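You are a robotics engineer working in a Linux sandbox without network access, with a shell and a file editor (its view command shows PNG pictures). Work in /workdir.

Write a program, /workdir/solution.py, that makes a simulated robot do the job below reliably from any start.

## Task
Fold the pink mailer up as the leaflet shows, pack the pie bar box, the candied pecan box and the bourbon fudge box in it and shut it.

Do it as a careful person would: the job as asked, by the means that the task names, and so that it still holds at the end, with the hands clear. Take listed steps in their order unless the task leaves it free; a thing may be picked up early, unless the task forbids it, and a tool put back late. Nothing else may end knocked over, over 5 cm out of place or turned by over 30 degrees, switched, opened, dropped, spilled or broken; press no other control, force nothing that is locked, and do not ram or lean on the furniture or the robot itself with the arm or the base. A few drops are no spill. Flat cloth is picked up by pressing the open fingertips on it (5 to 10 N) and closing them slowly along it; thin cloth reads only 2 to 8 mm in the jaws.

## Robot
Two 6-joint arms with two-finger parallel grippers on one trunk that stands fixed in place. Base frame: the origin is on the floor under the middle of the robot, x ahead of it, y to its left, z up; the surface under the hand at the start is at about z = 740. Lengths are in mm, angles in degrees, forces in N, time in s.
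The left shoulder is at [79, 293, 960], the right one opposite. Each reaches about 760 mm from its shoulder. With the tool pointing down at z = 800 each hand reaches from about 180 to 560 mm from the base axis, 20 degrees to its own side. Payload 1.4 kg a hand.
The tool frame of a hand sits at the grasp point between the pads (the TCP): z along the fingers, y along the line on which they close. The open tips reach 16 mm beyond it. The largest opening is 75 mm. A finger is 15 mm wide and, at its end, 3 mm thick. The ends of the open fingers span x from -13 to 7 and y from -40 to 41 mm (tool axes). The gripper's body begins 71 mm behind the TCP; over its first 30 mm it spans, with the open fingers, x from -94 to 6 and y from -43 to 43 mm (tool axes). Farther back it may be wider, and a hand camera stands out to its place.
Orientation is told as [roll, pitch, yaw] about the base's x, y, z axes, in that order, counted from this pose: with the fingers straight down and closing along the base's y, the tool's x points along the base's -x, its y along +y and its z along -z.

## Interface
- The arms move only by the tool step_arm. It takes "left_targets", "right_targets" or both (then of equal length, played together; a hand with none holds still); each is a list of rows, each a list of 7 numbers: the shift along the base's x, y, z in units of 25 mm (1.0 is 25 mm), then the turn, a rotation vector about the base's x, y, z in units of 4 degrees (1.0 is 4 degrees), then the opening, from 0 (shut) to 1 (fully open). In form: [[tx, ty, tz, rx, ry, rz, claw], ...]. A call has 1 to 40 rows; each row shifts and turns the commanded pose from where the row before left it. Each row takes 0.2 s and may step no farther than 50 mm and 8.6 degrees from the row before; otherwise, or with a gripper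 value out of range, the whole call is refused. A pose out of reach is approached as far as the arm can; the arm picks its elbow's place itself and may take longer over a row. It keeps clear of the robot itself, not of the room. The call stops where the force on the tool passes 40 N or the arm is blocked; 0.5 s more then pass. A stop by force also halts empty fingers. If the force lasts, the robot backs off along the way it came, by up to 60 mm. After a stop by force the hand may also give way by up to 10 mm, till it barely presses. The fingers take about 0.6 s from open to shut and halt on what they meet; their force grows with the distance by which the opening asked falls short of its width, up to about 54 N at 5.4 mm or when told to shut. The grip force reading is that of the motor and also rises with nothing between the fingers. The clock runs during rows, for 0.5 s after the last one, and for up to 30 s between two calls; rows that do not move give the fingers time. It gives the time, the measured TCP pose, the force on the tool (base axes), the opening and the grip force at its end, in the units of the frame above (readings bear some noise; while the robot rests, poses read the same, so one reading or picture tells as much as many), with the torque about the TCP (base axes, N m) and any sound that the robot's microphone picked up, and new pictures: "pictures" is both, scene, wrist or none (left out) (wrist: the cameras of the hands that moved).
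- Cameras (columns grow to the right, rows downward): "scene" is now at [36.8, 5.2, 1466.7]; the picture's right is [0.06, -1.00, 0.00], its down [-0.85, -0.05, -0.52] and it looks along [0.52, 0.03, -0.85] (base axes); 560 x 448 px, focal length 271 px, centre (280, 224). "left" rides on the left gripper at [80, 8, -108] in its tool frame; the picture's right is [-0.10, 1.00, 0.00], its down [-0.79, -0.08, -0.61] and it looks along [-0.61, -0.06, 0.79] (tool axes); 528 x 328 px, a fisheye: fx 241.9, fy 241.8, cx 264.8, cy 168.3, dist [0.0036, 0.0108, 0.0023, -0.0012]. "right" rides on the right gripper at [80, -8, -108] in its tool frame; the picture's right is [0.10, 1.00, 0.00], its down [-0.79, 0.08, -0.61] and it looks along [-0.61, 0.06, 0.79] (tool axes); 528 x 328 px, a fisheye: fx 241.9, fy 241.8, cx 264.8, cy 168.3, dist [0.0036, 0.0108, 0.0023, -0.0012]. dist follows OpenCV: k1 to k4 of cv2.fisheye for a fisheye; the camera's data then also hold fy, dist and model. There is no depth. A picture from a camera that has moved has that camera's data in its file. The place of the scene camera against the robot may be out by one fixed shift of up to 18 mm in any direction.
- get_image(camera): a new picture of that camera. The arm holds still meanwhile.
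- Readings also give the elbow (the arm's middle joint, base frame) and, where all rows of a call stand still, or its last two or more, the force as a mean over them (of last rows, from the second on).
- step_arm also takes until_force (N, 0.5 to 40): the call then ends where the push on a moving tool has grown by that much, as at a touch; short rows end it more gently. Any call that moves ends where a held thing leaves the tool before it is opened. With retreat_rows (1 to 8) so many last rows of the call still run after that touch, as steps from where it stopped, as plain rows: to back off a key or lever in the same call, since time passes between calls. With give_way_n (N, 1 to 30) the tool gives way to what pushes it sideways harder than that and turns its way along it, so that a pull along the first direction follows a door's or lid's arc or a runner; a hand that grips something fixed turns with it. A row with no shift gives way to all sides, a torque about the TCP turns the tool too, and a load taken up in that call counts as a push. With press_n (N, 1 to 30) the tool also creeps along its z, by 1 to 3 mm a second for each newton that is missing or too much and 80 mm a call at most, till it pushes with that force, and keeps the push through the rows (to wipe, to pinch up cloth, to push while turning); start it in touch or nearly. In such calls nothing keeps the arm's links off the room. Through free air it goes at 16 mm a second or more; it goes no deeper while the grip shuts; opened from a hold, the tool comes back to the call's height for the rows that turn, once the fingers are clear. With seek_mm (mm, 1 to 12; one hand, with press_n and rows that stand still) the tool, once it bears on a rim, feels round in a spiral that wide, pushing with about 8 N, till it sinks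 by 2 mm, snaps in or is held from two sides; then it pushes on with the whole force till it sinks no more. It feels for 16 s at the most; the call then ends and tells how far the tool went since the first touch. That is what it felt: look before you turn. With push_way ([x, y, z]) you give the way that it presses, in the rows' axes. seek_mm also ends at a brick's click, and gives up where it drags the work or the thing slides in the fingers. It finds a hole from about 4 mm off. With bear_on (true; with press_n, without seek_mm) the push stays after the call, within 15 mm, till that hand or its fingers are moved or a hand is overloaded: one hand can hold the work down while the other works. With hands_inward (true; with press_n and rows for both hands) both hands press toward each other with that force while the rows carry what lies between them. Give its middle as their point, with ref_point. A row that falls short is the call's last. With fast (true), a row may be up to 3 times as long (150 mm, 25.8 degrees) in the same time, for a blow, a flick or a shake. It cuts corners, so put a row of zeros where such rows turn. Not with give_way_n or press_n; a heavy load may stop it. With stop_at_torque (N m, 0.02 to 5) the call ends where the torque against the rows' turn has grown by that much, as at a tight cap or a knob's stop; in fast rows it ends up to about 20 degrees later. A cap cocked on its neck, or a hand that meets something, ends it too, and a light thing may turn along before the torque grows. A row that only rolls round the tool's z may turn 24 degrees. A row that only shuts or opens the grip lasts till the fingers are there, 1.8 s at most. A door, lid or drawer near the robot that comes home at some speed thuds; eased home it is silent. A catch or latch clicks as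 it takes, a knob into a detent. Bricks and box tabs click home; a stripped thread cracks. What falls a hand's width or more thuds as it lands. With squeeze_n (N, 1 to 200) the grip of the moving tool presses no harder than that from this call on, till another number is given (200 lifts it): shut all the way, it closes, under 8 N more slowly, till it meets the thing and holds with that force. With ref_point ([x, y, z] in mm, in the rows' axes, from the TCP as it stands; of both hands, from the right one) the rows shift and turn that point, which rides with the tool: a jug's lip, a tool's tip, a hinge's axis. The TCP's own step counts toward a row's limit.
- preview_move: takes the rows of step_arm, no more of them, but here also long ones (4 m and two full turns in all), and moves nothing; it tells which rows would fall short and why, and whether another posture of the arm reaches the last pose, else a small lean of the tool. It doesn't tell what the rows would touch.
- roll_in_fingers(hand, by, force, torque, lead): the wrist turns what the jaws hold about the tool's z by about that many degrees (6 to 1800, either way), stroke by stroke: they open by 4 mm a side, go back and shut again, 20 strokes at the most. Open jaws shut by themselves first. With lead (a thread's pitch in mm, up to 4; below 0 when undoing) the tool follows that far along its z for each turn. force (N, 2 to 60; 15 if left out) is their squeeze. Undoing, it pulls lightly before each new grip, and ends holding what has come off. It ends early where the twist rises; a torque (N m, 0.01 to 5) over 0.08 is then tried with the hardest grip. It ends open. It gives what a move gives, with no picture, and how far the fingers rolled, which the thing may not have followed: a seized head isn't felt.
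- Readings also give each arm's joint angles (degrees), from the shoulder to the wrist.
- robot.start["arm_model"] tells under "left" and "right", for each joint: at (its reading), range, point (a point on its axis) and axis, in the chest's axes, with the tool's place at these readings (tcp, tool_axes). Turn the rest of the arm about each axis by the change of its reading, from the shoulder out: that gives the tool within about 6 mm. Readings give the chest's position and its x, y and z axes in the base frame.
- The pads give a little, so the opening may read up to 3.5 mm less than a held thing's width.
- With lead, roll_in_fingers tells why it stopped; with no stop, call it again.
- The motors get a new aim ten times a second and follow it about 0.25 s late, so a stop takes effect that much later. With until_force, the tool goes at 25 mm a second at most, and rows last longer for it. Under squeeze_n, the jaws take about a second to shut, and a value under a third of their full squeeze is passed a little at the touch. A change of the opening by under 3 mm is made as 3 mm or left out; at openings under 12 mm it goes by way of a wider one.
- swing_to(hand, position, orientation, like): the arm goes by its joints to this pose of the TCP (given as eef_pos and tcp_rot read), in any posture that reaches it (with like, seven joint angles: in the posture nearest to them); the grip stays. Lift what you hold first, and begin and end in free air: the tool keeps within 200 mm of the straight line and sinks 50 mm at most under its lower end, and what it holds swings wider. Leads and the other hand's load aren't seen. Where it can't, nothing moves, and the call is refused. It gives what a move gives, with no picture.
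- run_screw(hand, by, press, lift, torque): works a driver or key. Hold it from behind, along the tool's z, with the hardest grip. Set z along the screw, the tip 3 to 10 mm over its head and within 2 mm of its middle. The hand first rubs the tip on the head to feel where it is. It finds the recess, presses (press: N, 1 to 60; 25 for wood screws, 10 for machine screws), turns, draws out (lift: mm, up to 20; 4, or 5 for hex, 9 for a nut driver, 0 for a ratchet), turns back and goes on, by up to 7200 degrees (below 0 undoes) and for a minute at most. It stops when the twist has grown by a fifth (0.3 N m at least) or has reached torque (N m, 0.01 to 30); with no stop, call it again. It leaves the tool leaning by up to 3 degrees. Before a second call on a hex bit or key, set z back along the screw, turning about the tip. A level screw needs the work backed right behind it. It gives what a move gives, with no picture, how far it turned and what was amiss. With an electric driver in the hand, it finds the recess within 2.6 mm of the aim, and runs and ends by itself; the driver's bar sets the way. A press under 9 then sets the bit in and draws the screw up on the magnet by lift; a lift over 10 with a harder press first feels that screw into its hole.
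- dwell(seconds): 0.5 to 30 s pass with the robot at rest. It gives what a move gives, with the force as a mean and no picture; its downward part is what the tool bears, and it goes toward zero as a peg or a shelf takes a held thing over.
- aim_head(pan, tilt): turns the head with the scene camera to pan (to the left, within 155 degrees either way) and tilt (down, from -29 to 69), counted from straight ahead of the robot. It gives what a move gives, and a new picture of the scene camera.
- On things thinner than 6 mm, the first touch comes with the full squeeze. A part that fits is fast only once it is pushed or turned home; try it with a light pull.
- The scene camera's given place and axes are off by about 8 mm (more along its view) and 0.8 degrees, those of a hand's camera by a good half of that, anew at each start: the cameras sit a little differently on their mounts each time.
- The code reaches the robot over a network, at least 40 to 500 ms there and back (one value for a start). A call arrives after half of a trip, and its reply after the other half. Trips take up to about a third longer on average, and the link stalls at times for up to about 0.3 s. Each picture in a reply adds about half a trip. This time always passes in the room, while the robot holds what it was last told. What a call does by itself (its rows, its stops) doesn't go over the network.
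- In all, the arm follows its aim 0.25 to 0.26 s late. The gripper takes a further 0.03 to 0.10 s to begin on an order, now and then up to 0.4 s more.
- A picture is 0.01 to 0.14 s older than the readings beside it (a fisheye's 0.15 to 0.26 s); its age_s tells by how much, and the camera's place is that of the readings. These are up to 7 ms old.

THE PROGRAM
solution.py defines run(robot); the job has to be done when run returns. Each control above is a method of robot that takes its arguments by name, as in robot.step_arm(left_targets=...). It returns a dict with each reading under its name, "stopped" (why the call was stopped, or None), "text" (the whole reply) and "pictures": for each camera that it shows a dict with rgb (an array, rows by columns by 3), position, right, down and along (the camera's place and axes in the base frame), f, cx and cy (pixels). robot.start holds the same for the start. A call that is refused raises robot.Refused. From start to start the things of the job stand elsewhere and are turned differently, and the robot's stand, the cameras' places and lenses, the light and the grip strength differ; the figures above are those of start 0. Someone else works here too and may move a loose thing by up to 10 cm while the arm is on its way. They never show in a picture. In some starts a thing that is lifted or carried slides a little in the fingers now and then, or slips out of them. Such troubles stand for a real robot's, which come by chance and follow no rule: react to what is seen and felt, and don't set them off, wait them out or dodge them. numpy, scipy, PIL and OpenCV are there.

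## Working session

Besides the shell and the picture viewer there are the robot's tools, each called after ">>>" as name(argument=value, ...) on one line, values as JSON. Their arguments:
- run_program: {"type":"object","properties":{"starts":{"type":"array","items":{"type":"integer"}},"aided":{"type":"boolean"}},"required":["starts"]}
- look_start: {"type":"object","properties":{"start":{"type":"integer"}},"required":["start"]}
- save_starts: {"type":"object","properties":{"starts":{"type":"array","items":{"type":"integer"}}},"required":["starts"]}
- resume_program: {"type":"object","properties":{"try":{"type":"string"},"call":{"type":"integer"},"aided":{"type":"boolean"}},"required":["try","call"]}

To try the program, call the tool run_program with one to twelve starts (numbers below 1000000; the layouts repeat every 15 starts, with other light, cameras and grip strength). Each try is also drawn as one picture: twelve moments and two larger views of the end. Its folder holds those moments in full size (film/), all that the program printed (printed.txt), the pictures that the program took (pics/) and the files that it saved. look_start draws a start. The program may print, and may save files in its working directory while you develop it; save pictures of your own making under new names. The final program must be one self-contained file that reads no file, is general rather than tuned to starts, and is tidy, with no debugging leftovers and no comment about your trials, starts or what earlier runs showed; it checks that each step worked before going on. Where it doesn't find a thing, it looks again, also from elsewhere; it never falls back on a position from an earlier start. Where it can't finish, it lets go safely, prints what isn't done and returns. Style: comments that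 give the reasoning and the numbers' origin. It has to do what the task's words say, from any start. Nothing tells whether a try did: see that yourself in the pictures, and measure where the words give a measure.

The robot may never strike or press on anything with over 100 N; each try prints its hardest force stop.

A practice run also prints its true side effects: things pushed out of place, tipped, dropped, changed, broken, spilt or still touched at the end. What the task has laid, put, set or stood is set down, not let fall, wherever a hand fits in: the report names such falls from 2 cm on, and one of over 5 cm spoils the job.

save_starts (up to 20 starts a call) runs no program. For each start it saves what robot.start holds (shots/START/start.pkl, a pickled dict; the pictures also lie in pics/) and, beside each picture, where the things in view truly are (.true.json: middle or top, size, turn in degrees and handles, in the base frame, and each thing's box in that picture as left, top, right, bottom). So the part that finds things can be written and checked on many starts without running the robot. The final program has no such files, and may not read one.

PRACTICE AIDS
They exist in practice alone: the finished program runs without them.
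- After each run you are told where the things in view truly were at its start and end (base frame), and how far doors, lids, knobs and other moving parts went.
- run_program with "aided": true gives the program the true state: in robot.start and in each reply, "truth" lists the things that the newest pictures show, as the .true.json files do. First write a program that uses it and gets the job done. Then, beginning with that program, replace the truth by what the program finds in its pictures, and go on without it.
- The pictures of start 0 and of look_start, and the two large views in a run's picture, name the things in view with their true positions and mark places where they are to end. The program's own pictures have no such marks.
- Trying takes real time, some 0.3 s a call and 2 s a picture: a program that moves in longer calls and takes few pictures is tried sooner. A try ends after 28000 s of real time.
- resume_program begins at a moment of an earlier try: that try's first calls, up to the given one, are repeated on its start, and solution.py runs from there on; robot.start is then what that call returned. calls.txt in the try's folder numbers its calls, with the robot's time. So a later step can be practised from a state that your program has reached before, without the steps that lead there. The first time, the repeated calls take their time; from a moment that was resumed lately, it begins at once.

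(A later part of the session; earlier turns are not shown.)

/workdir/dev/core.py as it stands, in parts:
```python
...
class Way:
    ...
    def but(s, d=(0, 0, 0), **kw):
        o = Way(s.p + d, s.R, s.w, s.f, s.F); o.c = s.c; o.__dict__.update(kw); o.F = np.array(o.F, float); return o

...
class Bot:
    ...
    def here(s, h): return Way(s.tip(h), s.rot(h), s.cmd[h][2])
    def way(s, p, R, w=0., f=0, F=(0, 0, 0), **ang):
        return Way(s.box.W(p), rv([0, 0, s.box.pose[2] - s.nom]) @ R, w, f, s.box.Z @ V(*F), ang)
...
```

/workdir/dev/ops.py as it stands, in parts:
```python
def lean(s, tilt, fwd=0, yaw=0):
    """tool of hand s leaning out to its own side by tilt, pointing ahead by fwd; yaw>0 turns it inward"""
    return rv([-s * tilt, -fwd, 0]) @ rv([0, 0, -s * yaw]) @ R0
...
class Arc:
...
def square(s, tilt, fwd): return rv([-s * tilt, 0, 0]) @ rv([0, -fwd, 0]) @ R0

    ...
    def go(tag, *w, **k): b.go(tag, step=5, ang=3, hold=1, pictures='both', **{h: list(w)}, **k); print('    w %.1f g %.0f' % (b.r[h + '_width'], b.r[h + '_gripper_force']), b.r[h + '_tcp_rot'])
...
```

>>> resume_program(try="049_start10", call=132, aided=true)

```text
start 10: the program ran to its end; ended at 376 s after 21 calls; force stops 0; side effects: pie box is still touched; picture: runs/056_start10/film.png
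truly, at the start (base frame, mm): pink mailer middle [403.0, 2.0, 741.0], turned -95.0 degrees; pie bar box middle [452.0, 451.0, 750.0], turned -39.0 degrees; pink mailer inside top [407.0, 2.0, 743.0], turned -95.0 degrees; candied pecan box middle [526.0, 282.0, 750.0], turned -170.0 degrees; bourbon fudge box middle [488.0, -385.0, 750.0], turned -78.0 degrees; pink mailer left front ear middle [320.0, 139.0, 741.0], turned to -0.0 degrees (shut 90.0, open 0.0); pink mailer left inner wall middle [421.0, 206.0, 741.0], turned to 0.0 degrees (shut 90.0, open 0.0); pink mailer left wall top middle [418.0, 171.0, 741.0], turned to 0.0 degrees (shut 90.0, open 0.0); pink mailer left outer wall middle [415.0, 137.0, 741.0], turned to 0.0 degrees (shut 90.0, open 0.0); pink mailer right front ear middle [297.0, -117.0, 741.0], turned to -0.0 degrees (shut 90.0, open 0.0); pink mailer front wall middle [308.0, 11.0, 741.0], turned to 0.0 degrees (shut 90.0, open 0.0); pink mailer left back ear middle [508.0, 122.0, 741.0], turned to 0.0 degrees (shut 90.0, open 0.0); pink mailer right outer wall middle [390.0, -132.0, 741.0], turned to 0.0 degrees (shut 90.0, open 0.0); pink mailer right wall top middle [387.0, -167.0, 741.0], turned to 0.0 degrees (shut 90.0, open 0.0); pink mailer right inner wall middle [384.0, -201.0, 741.0], turned to 0.0 degrees (shut 90.0, open 0.0); pink mailer back wall middle [498.0, -7.0, 741.0], turned to -0.0 degrees (shut 90.0, open 0.0)
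truly, at the end (base frame, mm): pink mailer middle [445.0, 15.0, 741.0], turned -71.0 degrees; pie bar box middle [452.0, 451.0, 750.0], turned -39.0 degrees; pink mailer inside top [449.0, 16.0, 743.0], turned -71.0 degrees; candied pecan box middle [510.0, 316.0, 750.0], turned 177.0 degrees; pink mailer left inner wall middle [408.0, 123.0, 815.0], turned to 35.9 degrees (shut 90.0, open 0.0); pink mailer front wall middle [384.0, -6.0, 773.0], turned to 89.3 degrees (shut 90.0, open 0.0); pink mailer right inner wall middle [476.0, -77.0, 774.0], turned to 89.9 degrees (shut 90.0, open 0.0); pink mailer right outer wall middle [479.0, -83.0, 773.0], turned to 89.6 degrees (shut 90.0, open 0.0); pink mailer left wall top middle [399.0, 148.0, 794.0], turned to 58.0 degrees (shut 90.0, open 0.0); pink mailer back wall middle [507.0, 36.0, 773.0], turned to 87.6 degrees (shut 90.0, open 0.0); pink mailer right wall top middle [478.0, -80.0, 805.0], turned to 89.5 degrees (shut 90.0, open 0.0); pink mailer left back ear middle [447.0, 123.0, 773.0], turned to 85.2 degrees (shut 90.0, open 0.0); pink mailer left lid wing middle [499.0, 155.0, 861.0], turned to 0.1 degrees (shut 90.0, open 0.0); pink mailer left front ear middle [379.0, 99.0, 772.0], turned to 86.5 degrees (shut 90.0, open 0.0); pink mailer left outer wall middle [405.0, 131.0, 766.0], turned to 51.4 degrees (shut 90.0, open 0.0); pink mailer lid middle [536.0, 46.0, 860.0], turned to -25.2 degrees (shut 90.0, open 0.0)
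truly, parts that move: pink mailer left front ear turns from 90 (shut) to 0 (open) degrees: -0 at the start, -0 to 90 on the way, 86.5 at the end; pink mailer left inner wall turns from 90 (shut) to 0 (open) degrees: 0 at the start, 0 to 67.5 on the way, 35.9 at the end; pink mailer left wall top turns from 90 (shut) to 0 (open) degrees: 0 at the start, 0 to 99.6 on the way, 58 at the end; pink mailer left outer wall turns from 90 (shut) to 0 (open) degrees: 0 at the start, 0 to 90.4 on the way, 51.4 at the end; pink mailer right front ear turns from 90 (shut) to 0 (open) degrees: -0 at the start, -0 to -0 on the way, -0 at the end; pink mailer front wall turns from 90 (shut) to 0 (open) degrees: 0 at the start, 0 to 89.5 on the way, 89.3 at the end; pink mailer left back ear turns from 90 (shut) to 0 (open) degrees: 0 at the start, 0 to 90 on the way, 85.2 at the end; pink mailer right outer wall turns from 90 (shut) to 0 (open) degrees: 0 at the start, 0 to 89.6 on the way, 89.6 at the end
135 pinch l[-65,60,34]F[1,-1,2] M445,10,15,t1 Lbe=79 Lfe=84 Rin=90 Rout=90 Rtop=90 bw=88 fw=89
136 tip l[-66,118,72]F[-2,-0,2] M430,73,23,t60 Lbe=84 Lfe=86 Lin=6 Lout=46 Ltop=7 Rin=90 Rout=90 Rtop=90 bw=87 fw=90
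137 tip back l[-67,60,35]F[-4,4,0] M445,15,19,t1 Lbe=79 Lfe=83 Lout=20 Rin=90 Rout=90 Rtop=90 bw=88 fw=90 lid=-26
142 hold r[-8,-14,5]F[3,-3,20] M445,15,19 Lbe=79 Lfe=83 Lout=19 Rbe=90 Rin=90 Rout=90 Rtop=90 bw=88 fw=90 lid=-25
144 raise l[-0,132,71]F[-0,2,-2] M445,15,19 Lbe=89 Lfe=89 Lin=4 Lout=82 Ltop=5 Rin=90 Rout=90 Rtop=90 bw=87 fw=89
145 up l[-1,87,77]F[-3,3,3] M445,15,19 Lbe=90 Lfe=90 Lin=12 Lout=90 Ltop=32 Rin=90 Rout=90 Rtop=90 bw=87 fw=89
146 roll l[3,81,61]F[-7,9,8] M445,15,19 Lbe=90 Lfe=90 Lin=12 Lout=90 Ltop=62 Rin=90 Rout=90 Rtop=90 bw=88 fw=89
    w 56.7 g 1
147 roll l[4,81,51]F[-2,5,3] M445,15,19 Lbe=90 Lfe=90 Lin=9 Lout=90 Ltop=92 Rin=90 Rout=90 Rtop=90 bw=88 fw=89
    w 45.8 g 3
148 roll l[5,83,42]F[-7,8,9] M445,15,19 Lbe=90 Lfe=90 Lin=30 Lout=90 Ltop=100 Rin=90 Rout=90 Rtop=90 bw=88 fw=89 lid=-25
    w 35.0 g 4
149 roll l[7,89,32]F[-0,0,0] M445,15,19 Lbe=90 Lfe=90 Lin=59 Lout=90 Ltop=99 Rin=90 Rout=90 Rtop=90 bw=88 fw=89 lid=-25 stopped in row 5 (left hand): the held thing left the tool; the commanded pose is now the measured one
150 roll l[7,86,32]F[-8,8,8] r[-8,-15,4]F[-0,-3,24] M445,15,19 Lfe=90 Lin=59 Lout=90 Ltop=99 Rin=90 Rout=90 Rtop=90 bw=88 fw=89 lid=-25
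    w 23.1 g 5
151 roll l[6,87,30]F[-10,10,16] M445,15,19 Lfe=90 Lin=60 Lout=90 Ltop=99 Rin=90 Rout=90 Rtop=90 bw=88 fw=89 lid=-25
    w 21.3 g 48
152 roll l[9,93,30]F[-4,2,19] M445,15,19 Lfe=90 Lin=68 Lout=89 Ltop=95 Rin=90 Rout=90 Rtop=90 bw=88 fw=89 lid=-25
    w 19.6 g 51
153 off l[8,92,108]F[0,0,-2] M445,15,19 Lfe=86 Lin=36 Lout=51 Ltop=58 Rin=90 Rout=90 Rtop=90 bw=88 fw=89 lid=-25 tuck=44
```

```bash
cd /workdir
cat > dev/e26.py <<'E'
def job(b):
    s = 1; h = 'left'; X = 5; b.blind = 1
    b.last['right'] = b.way((-8, -14, CARD), lean(-1, 20, 20), F=(0, 0, -13))
    W = lambda tilt, w, z=34, N=5, D=0: b.way((X, s * 105, z), square(s, tilt, 25), w, s, F=(0, -N * s, -D))
    for T in (((24, 50, 26), (16, 45, 19)), ((8, 38, 15), (2, 31, 13)), ((0, 22, 13, 3, -4),), ((0, 14, 15, 3, -4),), ((0, 0, 15, 2, -4),), ((0, 0, 15, 2, 4),)):
        b.go('roll', step=6, ang=3, hold=2, pictures='both', **{h: [W(*t) for t in T]})
        print('    w %.1f g %.0f' % (b.r[h + '_width'], b.r[h + '_gripper_force']))
    b.go('off', step=12, pictures='both', **{h: [b.here(h).but(w=36), b.here(h).but(w=36), b.here(h).but(90 * UP, w=36)]}); b.blind = 0
E
./mk e26 10 056 147 | grep -v '^    w'
```

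```text
time 13
```

>>> resume_program(try="056_start10", call=147, aided=true)

```text
start 10: the program ran to its end; ended at 378 s after 8 calls; force stops 0; side effects: pie box is still touched; picture: runs/057_start10/film.png
truly, at the start (base frame, mm): pink mailer middle [403.0, 2.0, 741.0], turned -95.0 degrees; pie bar box middle [452.0, 451.0, 750.0], turned -39.0 degrees; pink mailer inside top [407.0, 2.0, 743.0], turned -95.0 degrees; candied pecan box middle [526.0, 282.0, 750.0], turned -170.0 degrees; bourbon fudge box middle [488.0, -385.0, 750.0], turned -78.0 degrees; pink mailer left front ear middle [320.0, 139.0, 741.0], turned to -0.0 degrees (shut 90.0, open 0.0); pink mailer left inner wall middle [421.0, 206.0, 741.0], turned to 0.0 degrees (shut 90.0, open 0.0); pink mailer left wall top middle [418.0, 171.0, 741.0], turned to 0.0 degrees (shut 90.0, open 0.0); pink mailer left outer wall middle [415.0, 137.0, 741.0], turned to 0.0 degrees (shut 90.0, open 0.0); pink mailer right front ear middle [297.0, -117.0, 741.0], turned to -0.0 degrees (shut 90.0, open 0.0); pink mailer front wall middle [308.0, 11.0, 741.0], turned to 0.0 degrees (shut 90.0, open 0.0); pink mailer left back ear middle [508.0, 122.0, 741.0], turned to 0.0 degrees (shut 90.0, open 0.0); pink mailer right outer wall middle [390.0, -132.0, 741.0], turned to 0.0 degrees (shut 90.0, open 0.0); pink mailer right wall top middle [387.0, -167.0, 741.0], turned to 0.0 degrees (shut 90.0, open 0.0); pink mailer right inner wall middle [384.0, -201.0, 741.0], turned to 0.0 degrees (shut 90.0, open 0.0); pink mailer back wall middle [498.0, -7.0, 741.0], turned to -0.0 degrees (shut 90.0, open 0.0)
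truly, at the end (base frame, mm): pink mailer middle [445.0, 15.0, 741.0], turned -71.0 degrees; pie bar box middle [452.0, 451.0, 750.0], turned -39.0 degrees; pink mailer inside top [449.0, 16.0, 743.0], turned -71.0 degrees; candied pecan box middle [510.0, 316.0, 750.0], turned 177.0 degrees; pink mailer left wall top middle [412.0, 110.0, 806.0], turned to 69.3 degrees (shut 90.0, open 0.0); pink mailer front wall middle [384.0, -6.0, 773.0], turned to 89.3 degrees (shut 90.0, open 0.0); pink mailer right inner wall middle [477.0, -76.0, 774.0], turned to 90.0 degrees (shut 90.0, open 0.0); pink mailer right outer wall middle [479.0, -83.0, 773.0], turned to 89.5 degrees (shut 90.0, open 0.0); pink mailer left inner wall middle [413.0, 106.0, 776.0], turned to 109.4 degrees (shut 90.0, open 0.0); pink mailer back wall middle [507.0, 37.0, 773.0], turned to 87.3 degrees (shut 90.0, open 0.0); pink mailer left outer wall middle [411.0, 113.0, 773.0], turned to 89.9 degrees (shut 90.0, open 0.0); pink mailer right wall top middle [478.0, -79.0, 805.0], turned to 89.4 degrees (shut 90.0, open 0.0); pink mailer left front ear middle [378.0, 98.0, 772.0], turned to 89.6 degrees (shut 90.0, open 0.0); pink mailer left lid wing middle [498.0, 156.0, 861.0], turned to 0.1 degrees (shut 90.0, open 0.0); pink mailer lid middle [535.0, 47.0, 860.0], turned to -24.7 degrees (shut 90.0, open 0.0); pink mailer right lid wing middle [575.0, -62.0, 861.0], turned to -1.0 degrees (shut 90.0, open 0.0)
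truly, parts that move: pink mailer left front ear turns from 90 (shut) to 0 (open) degrees: -0 at the start, -0 to 90 on the way, 89.6 at the end; pink mailer left inner wall turns from 90 (shut) to 0 (open) degrees: 0 at the start, 0 to 110.4 on the way, 109.4 at the end; pink mailer left wall top turns from 90 (shut) to 0 (open) degrees: 0 at the start, 0 to 99.4 on the way, 69.3 at the end; pink mailer left outer wall turns from 90 (shut) to 0 (open) degrees: 0 at the start, 0 to 90.4 on the way, 89.9 at the end; pink mailer right front ear turns from 90 (shut) to 0 (open) degrees: -0 at the start, -0 to -0 on the way, -0 at the end; pink mailer front wall turns from 90 (shut) to 0 (open) degrees: 0 at the start, 0 to 89.5 on the way, 89.3 at the end; pink mailer left back ear turns from 90 (shut) to 0 (open) degrees: 0 at the start, 0 to 90 on the way, 89.5 at the end; pink mailer right outer wall turns from 90 (shut) to 0 (open) degrees: 0 at the start, 0 to 89.6 on the way, 89.5 at the end
148 roll l[7,79,30]F[-5,6,8] M445,15,19 Lbe=90 Lfe=90 Lin=34 Lout=90 Ltop=99 Rin=90 Rout=90 Rtop=90 bw=88 fw=89 lid=-25
    w 43.0 g 2
149 roll l[7,86,16]F[1,0,-1] M445,15,19 Lbe=90 Lfe=90 Lin=61 Lout=90 Ltop=98 Rin=90 Rout=90 Rtop=90 bw=88 fw=89 lid=-25 stopped in row 6 (left hand): the held thing left the tool; the commanded pose is now the measured one
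150 roll l[7,83,15]F[-4,5,1] r[-9,-15,4]F[1,-3,23] M445,15,19 Lin=59 Lout=90 Ltop=98 Rin=90 Rout=90 Rtop=89 bw=88 fw=89 lid=-25 tuck=44
    w 31.1 g 3
151 roll l[8,87,16]F[0,3,2] M445,15,19 Lfe=90 Lin=80 Lout=90 Ltop=84 Rin=90 Rout=90 Rtop=89 bw=88 fw=89 lid=-25
    w 23.1 g 11
152 roll l[8,91,17]F[-1,3,-3] M445,15,19 Lfe=90 Lin=102 Lout=90 Ltop=72 Rin=90 Rout=90 Rtop=89 bw=88 fw=89 lid=-25
    w 15.0 g 12
153 roll l[9,96,16]F[4,-5,0] M445,15,19 Lfe=90 Lin=110 Lout=90 Ltop=70 Rin=90 Rout=90 Rtop=89 bw=87 fw=89 lid=-25
    w 8.8 g 54
154 roll l[7,97,16]F[4,-2,2] M445,15,19 Lfe=90 Lin=110 Lout=90 Ltop=70 Rin=90 Rout=90 Rtop=89 bw=87 fw=89 lid=-25
    w 8.8 g 54
155 off l[7,96,103]F[0,-1,-1] M445,15,19 Lfe=90 Lin=109 Lout=90 Ltop=69 Rin=90 Rout=90 Rtop=89 bw=87 fw=89 lid=-25
```

```bash
cd /workdir; ls; ls dev; cat mk; wc dev/core.py dev/ops.py
```

```text
dev
m.py
mk
pics
runs
shots
solution.py
st.py
start0
tmp
ana.py
core.py
dry.py
e1.py
e10.py
e11.py
e12.py
e13.py
e14.py
e15.py
e16.py
e17.py
e18.py
e19.py
e2.py
e20.py
e21.py
e22.py
e23.py
e24.py
e25.py
e26.py
e3.py
e4.py
e5.py
e6.py
e7.py
e8.py
e9.py
kin.py
lib0.py
ops.py
res.py
srch.py
#!/bin/bash
# mk eN START [RUN CALL]
cd /workdir; f=$1; shift; cat dev/core.py dev/ops.py dev/$f.py > solution.py
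[ -n "$3" ] && python3 dev/res.py $2 $3 >> solution.py
python3 dev/dry.py "$@" 2>&1 | grep -vE '^[0-9]+ ' | cut -c1-240
  190  1690 10996 dev/core.py
  275  3288 19537 dev/ops.py
  465  4978 30533 total
```

```bash
cd /workdir; cat dev/core.py
```

```text
import numpy as np, cv2, pickle
from scipy.spatial.transform import Rotation as Rot
np.set_printoptions(precision=1, suppress=True, linewidth=200)
def V(*a): return np.array(a, float)
def unit(v): return np.asarray(v, float) / np.linalg.norm(v)
def rv(v): return cv2.Rodrigues(np.radians(np.asarray(v, float)))[0]
def torv(R): return np.degrees(Rot.from_matrix(R).as_rotvec())
def cos(a): return np.cos(np.radians(a))
def sin(a): return np.sin(np.radians(a))
R0 = np.diag([-1., 1., -1.]); UP = V(0, 0, 1)
def rpy(r, p, y): return Rot.from_euler('xyz', [r, p, y], degrees=True).as_matrix() @ R0
def torpy(R): return Rot.from_matrix(R @ R0).as_euler('xyz', degrees=True)
SIDE = {'left': 1, 'right': -1}; HAND = {1: 'left', -1: 'right'}
TIP = V(1, 0, 16); TABLE = 740.; CARD = 2.6
KQ = V(300, 350, 400, 13, 15, 9)

def _panels():
    P = {'base': (None, None, None, [(-64, -103), (64, -103), (64, 103), (-64, 103)]),
         'fw': ('base', (-64, 0), (-1, 0), [(-64, -100), (-64, 100), (-127, 100), (-127, 12), (-119, 7), (-117, 0), (-119, -7), (-127, -12), (-127, -100)]),
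         'bw': ('base', (64, 0), (1, 0), [(64, -100), (127, -100), (127, 100), (64, 100)]),
         'lid': ('bw', (127, 0), (1, 0), [(127, -93), (251, -93), (251, 93), (127, 93)]),
         'tuck': ('lid', (251, 0), (1, 0), [(251, -87), (290, -87), (303, -78), (308, -62), (308, 62), (303, 78), (290, 87), (251, 87)])}
    for s, n in ((1, 'L'), (-1, 'R')):
        m = lambda pts: [(x, s * y) for x, y in pts]
        ear = [(66, 100), (125, 100), (122, 133), (110, 158), (66, 158)]
        P[n + 'fe'] = ('fw', (0, s * 100), (0, s), m([(-x, y) for x, y in ear]))
        P[n + 'be'] = ('bw', (0, s * 100), (0, s), m(ear))
        P[n + 'wing'] = ('lid', (0, s * 92), (0, s), m([(128, 92), (248, 92), (227, 146), (190, 146), (175, 142), (155, 130), (138, 113)]))
        P[n + 'out'] = ('base', (0, s * 103), (0, s), m([(-64, 103), (64, 103), (64, 166), (-64, 166)]))
        P[n + 'top'] = (n + 'out', (0, s * 166), (0, s), m([(-62, 166), (62, 166), (62, 173), (-62, 173)]))
        P[n + 'in'] = (n + 'top', (0, s * 173), (0, s), m([(-60, 173), (60, 173), (58, 233), (-58, 233)]))
    return P
PANELS = _panels()
class Box:
    def __init__(s, x=0, y=0, yaw=0):
        s.pose = V(x, y, yaw); s.ang = {k: 0. for k in PANELS if k != 'base'}
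    @property
    def Z(s): return rv([0, 0, s.pose[2]])
    def W(s, *p): return V(s.pose[0], s.pose[1], TABLE) + s.Z @ V(*p).reshape(3)
    def local(s, p): return s.Z.T @ (p - s.W(0, 0, 0))
    def frames(s, ang=None):
        ang = {**s.ang, **(ang or {})}; T = {}
        for k, (par, h, d, _) in PANELS.items():
            if par is None: T[k] = (np.eye(3), V(0, 0, CARD / 2)); continue
            R, t = T[par]; Q = rv(V(d[1], -d[0], 0) * ang[k]); h = V(*h, 0)
            T[k] = (R @ Q, t + R @ (h - Q @ h))
        return T
    def at(s, k, x, y, z=0., **ang):
        R, t = s.frames(ang)[k]; return R @ V(x, y, z) + t

class Arm:
    def __init__(s, start, h):
        m = start['arm_model'][h]; use = [i for i, r in enumerate(m['range']) if r[1] > r[0]]
        s.use = use
        C = np.array(start['chest axes'], float).T; o = np.array(start['chest position'], float)
        s.q0 = np.array(m['at'])[use]; s.lim = np.array(m['range'])[use]
        s.pt = np.array(m['point'])[use] @ C.T + o
        s.ax = np.array(m['axis'])[use] @ C.T; s.ax /= np.linalg.norm(s.ax, axis=1, keepdims=True)
        s.p0 = C @ m['tcp'] + o; s.R0 = Rot.from_matrix(C @ np.array(m['tool_axes']).T).as_matrix()
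    def fk(s, q):
        R = np.eye(3); t = np.zeros(3); pts = []; axs = []
        for a, p, d in zip(s.ax, s.pt, np.radians(q - s.q0)):
            pts.append(R @ p + t); axs.append(R @ a)
            Q = cv2.Rodrigues(a * d)[0]
            t = t + R @ (p - Q @ p); R = R @ Q
        return R @ s.p0 + t, R @ s.R0, np.array(pts), np.array(axs)
    def ik(s, p, R, q):
        q = np.array(q, float)
        for _ in range(40):
            pp, RR, pts, axs = s.fk(q)
            e = np.r_[p - pp, 200 * cv2.Rodrigues(R @ RR.T)[0].ravel()]
            if np.linalg.norm(e) < .05: break
            J = np.vstack([np.cross(axs, pp - pts).T, 200 * axs.T])
            d = np.degrees(np.linalg.solve(J.T @ J + 25 * np.eye(6), J.T @ e))
            q = np.clip(q + d * min(1, 20 / abs(d).max()), s.lim[:, 0], s.lim[:, 1])
        return q, np.linalg.norm(e)

class Way:
    """tip point p (base frame), tool axes R, opening w (mm), finger f (0: between), force F on the work"""
    def __init__(s, p, R, w=0., f=0, F=(0, 0, 0), ang=None):
        s.p = np.array(p, float); s.R = R; s.w = w; s.f = f; s.F = np.array(F, float); s.ang = ang or {}; s.c = np.zeros(3)
    def tcp(s): return s.p - s.R @ (TIP + V(0, s.f * s.w / 2, 0))
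    def but(s, d=(0, 0, 0), **kw):
        o = Way(s.p + d, s.R, s.w, s.f, s.F); o.c = s.c; o.__dict__.update(kw); o.F = np.array(o.F, float); return o

SHORT = {'lid': 'lid', 'tuck flap': 'tuck', 'front wall': 'fw', 'back wall': 'bw'}
for sd in ('left', 'right'):
    for a, b_ in (('inner wall', 'in'), ('wall top', 'top'), ('outer wall', 'out'), ('lid wing', 'wing'), ('back ear', 'be'), ('front ear', 'fe')): SHORT[sd + ' ' + a] = sd[0].upper() + b_
RESUME = None
class Halt(Exception): pass
class Bot:
    def __init__(s, robot):
        s.robot = robot; s.r = robot.start; s.log = []; s.n = 0; s.T = {}; s.last = {}; s.clicks = 0; s.box = Box(); s.nom = 0; s.dry = type(robot).__name__ == 'Fake'
        s.arm = {h: Arm(robot.start, h) for h in SIDE}
        s.cmd = {h: [s.pos(h), s.rot(h), float(np.clip(s.r[h + '_width'], 0, 75))] for h in SIDE}
        s.note(s.r, True)
        if RESUME:
            s.n = RESUME['n']
            if not s.dry: s.cmd = {h: [V(*c[0]), np.array(c[1]), c[2]] for h, c in RESUME['cmd'].items()}
            s.box.ang.update(RESUME['ang']); s.box.pose = V(*RESUME['pose']); s.T.update(RESUME['T'])
        if s.dry: robot.bot = s
    def note(s, r, first=False):
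        if s.dry and not first: return
        for t in r.get('truth', []):
            s.T[t['name']] = t
            if t['name'] == 'pink mailer' and t['tilt'] < 8: s.box.pose = V(*t['centre'][:2], (t['yaw'] + 270) % 360 - 180)
            if 'now' in t: s.box.ang[SHORT[t['name'][12:]]] = t['now']
    def expect(s, pose=None, **ang):
        if s.dry:
            s.box.ang.update(ang)
            if pose is not None: s.box.pose = V(*pose)
    def pos(s, h): return np.array(s.r[h + '_eef_pos'], float)
    def rot(s, h): return rpy(*s.r[h + '_tcp_rot'])
    def F(s, h): return np.array(s.r[h + '_ft_force'], float)
    def q(s, h): return np.array(s.r[h + '_joint angles'], float)[s.arm[h].use]
    def tip(s, h, f=0): return s.pos(h) + s.rot(h) @ (TIP + V(0, f * s.r[h + '_width'] / 2, 0))
    def here(s, h): return Way(s.tip(h), s.rot(h), s.cmd[h][2])
    def way(s, p, R, w=0., f=0, F=(0, 0, 0), **ang):
        return Way(s.box.W(p), rv([0, 0, s.box.pose[2] - s.nom]) @ R, w, f, s.box.Z @ V(*F), ang)
    def tr(s):
        o = ''
        for t in s.r.get('truth', []):
            if t['name'] == 'pink mailer': o += f"M{t['centre'][0]:.0f},{t['centre'][1]:.0f},{t['yaw']+90:.0f}" + (f",t{t['tilt']}" if t['tilt'] else '') + ' '
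        return o + ' '.join(sorted(f"{SHORT[t['name'][12:]]}={t['now']:.0f}" for t in s.r.get('truth', []) if 'now' in t and abs(t['now']) > 1.5))
    def show(s, tag, hands):
        o = f"{s.n} {tag} "
        f = lambda v: ','.join(f'{x:.0f}' for x in v)
        if not s.dry:
            for h in hands: o += f"{h[0]}[{f(s.box.local(s.tip(h)))}]F[{f(s.F(h))}] "
            o += s.tr()
        print(o, *[l[:130] for l in s.r['text'].split('\n') if ' hand' in l or 'sound' in l or 'heard' in l or 'click' in l])
    def command(s, h, w, q):
        A = s.arm[h]; p, R = w.tcp(), w.R
        if not w.F.any() or s.dry: return p, R, q
        q, e = A.ik(p, R, q)
        p1, R1, pts, axs = A.fk(q)
        tau = np.cross(axs, (w.p + R @ w.c - pts) / 1000) @ w.F
        p2, R2, _, _ = A.fk(q + np.degrees(tau / KQ))
        return p + p2 - p1, R2 @ R1.T @ R, q
    def go(s, tag='', step=25, ang=6, hold=0, quiet=False, may_stop=False, **kw):
        tg = {h: (t if isinstance(t, list) else [t]) for h in SIDE if (t := kw.pop(h, None)) is not None}
        kw = {a: v for a, v in kw.items() if v is not None}; s.tag = tag
        seg = []; s.last.update({h: t[-1] for h, t in tg.items()})
        angs = []; rows = {h: [] for h in tg}; q = {h: s.q(h) for h in tg}
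        for k in range(max(len(t) for t in tg.values())):
            N = 1; d = {}
            for h, ts in tg.items():
                w = ts[min(k, len(ts) - 1)]
                p, R, q[h] = s.command(h, w, q[h])
                d[h] = (p - s.cmd[h][0], torv(R @ s.cmd[h][1].T), s.cmd[h][2], w.w)
                N = max(N, int(np.ceil(np.linalg.norm(d[h][0]) / step)), int(np.ceil(np.linalg.norm(d[h][1]) / ang)))
                s.cmd[h] = [p, R, w.w]
            new = {n: v for ts in tg.values() for n, v in ts[min(k, len(ts) - 1)].ang.items()}; old = {**s.box.ang, **(angs[-1] if angs else {})}
            angs += [{**old, **{n: old[n] + (v - old[n]) * (i + 1) / N for n, v in new.items()}} for i in range(N)]
            seg += [k] * N
            for h, (a, b, g0, g) in d.items():
                rows[h] += [list(map(float, np.r_[a / N / 25, b / N / 4, np.clip((g0 + (g - g0) * (i + 1) / N) / 75, 0, 1)])) for i in range(N)]
        for h in rows: rows[h] += [[0, 0, 0, 0, 0, 0, float(s.cmd[h][2] / 75)]] * hold
        N = len(rows[h])
        for k in range(0, N, 40):
            kk = dict(kw)
            if s.dry: kk['angs'] = angs[k:k + 40]
            if k + 40 < N: kk.pop('pictures', None)
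            s.r = s.robot.step_arm(**{h + '_targets': v[k:k + 40] for h, v in rows.items()}, **kk); s.n += 1
            s.clicks += s.r['text'].count('click')
            if s.r['stopped'] or 'out of reach' in s.r['text']: break
        s.note(s.r)
        bad = s.r['stopped'] or 'out of reach' in s.r['text']
        if bad or not quiet: s.show(tag, tg)
        if bad:
            for h in (SIDE if s.r['stopped'] else tg): s.cmd[h][:2] = s.pos(h), s.rot(h)
        s.keep(s.r, tag)
        if 'held thing' in (s.r['stopped'] or ''):
            k = seg[min(len(seg) - 1, k + int(s.r['stopped'].split('row ')[1].split()[0]) - 1)]
            rest = {h: t[min(k, len(t) - 1):] for h, t in tg.items()}
            return s.go(tag, step, ang, hold, quiet, may_stop, **{**s.last, **rest}, **kw)
        if bad and not may_stop: raise Halt(tag)
        return not bad
    def pic(s, cam, tag=''):
        r = s.robot.get_image(camera=cam); s.n += 1; s.keep(r, tag); s.note(r); return r
    def keep(s, r, tag):
        d = dict(r); d['n'] = s.n; d['tag'] = tag; d['cmd'] = {h: list(c) for h, c in s.cmd.items()}; s.log.append(d)
    def save(s):
        if not s.dry: pickle.dump(s.log, open('log.pkl', 'wb'))

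def run(robot):
    b = Bot(robot)
    try: job(b)
    except Halt as e: print('HALT', e)
    finally: b.save()
```

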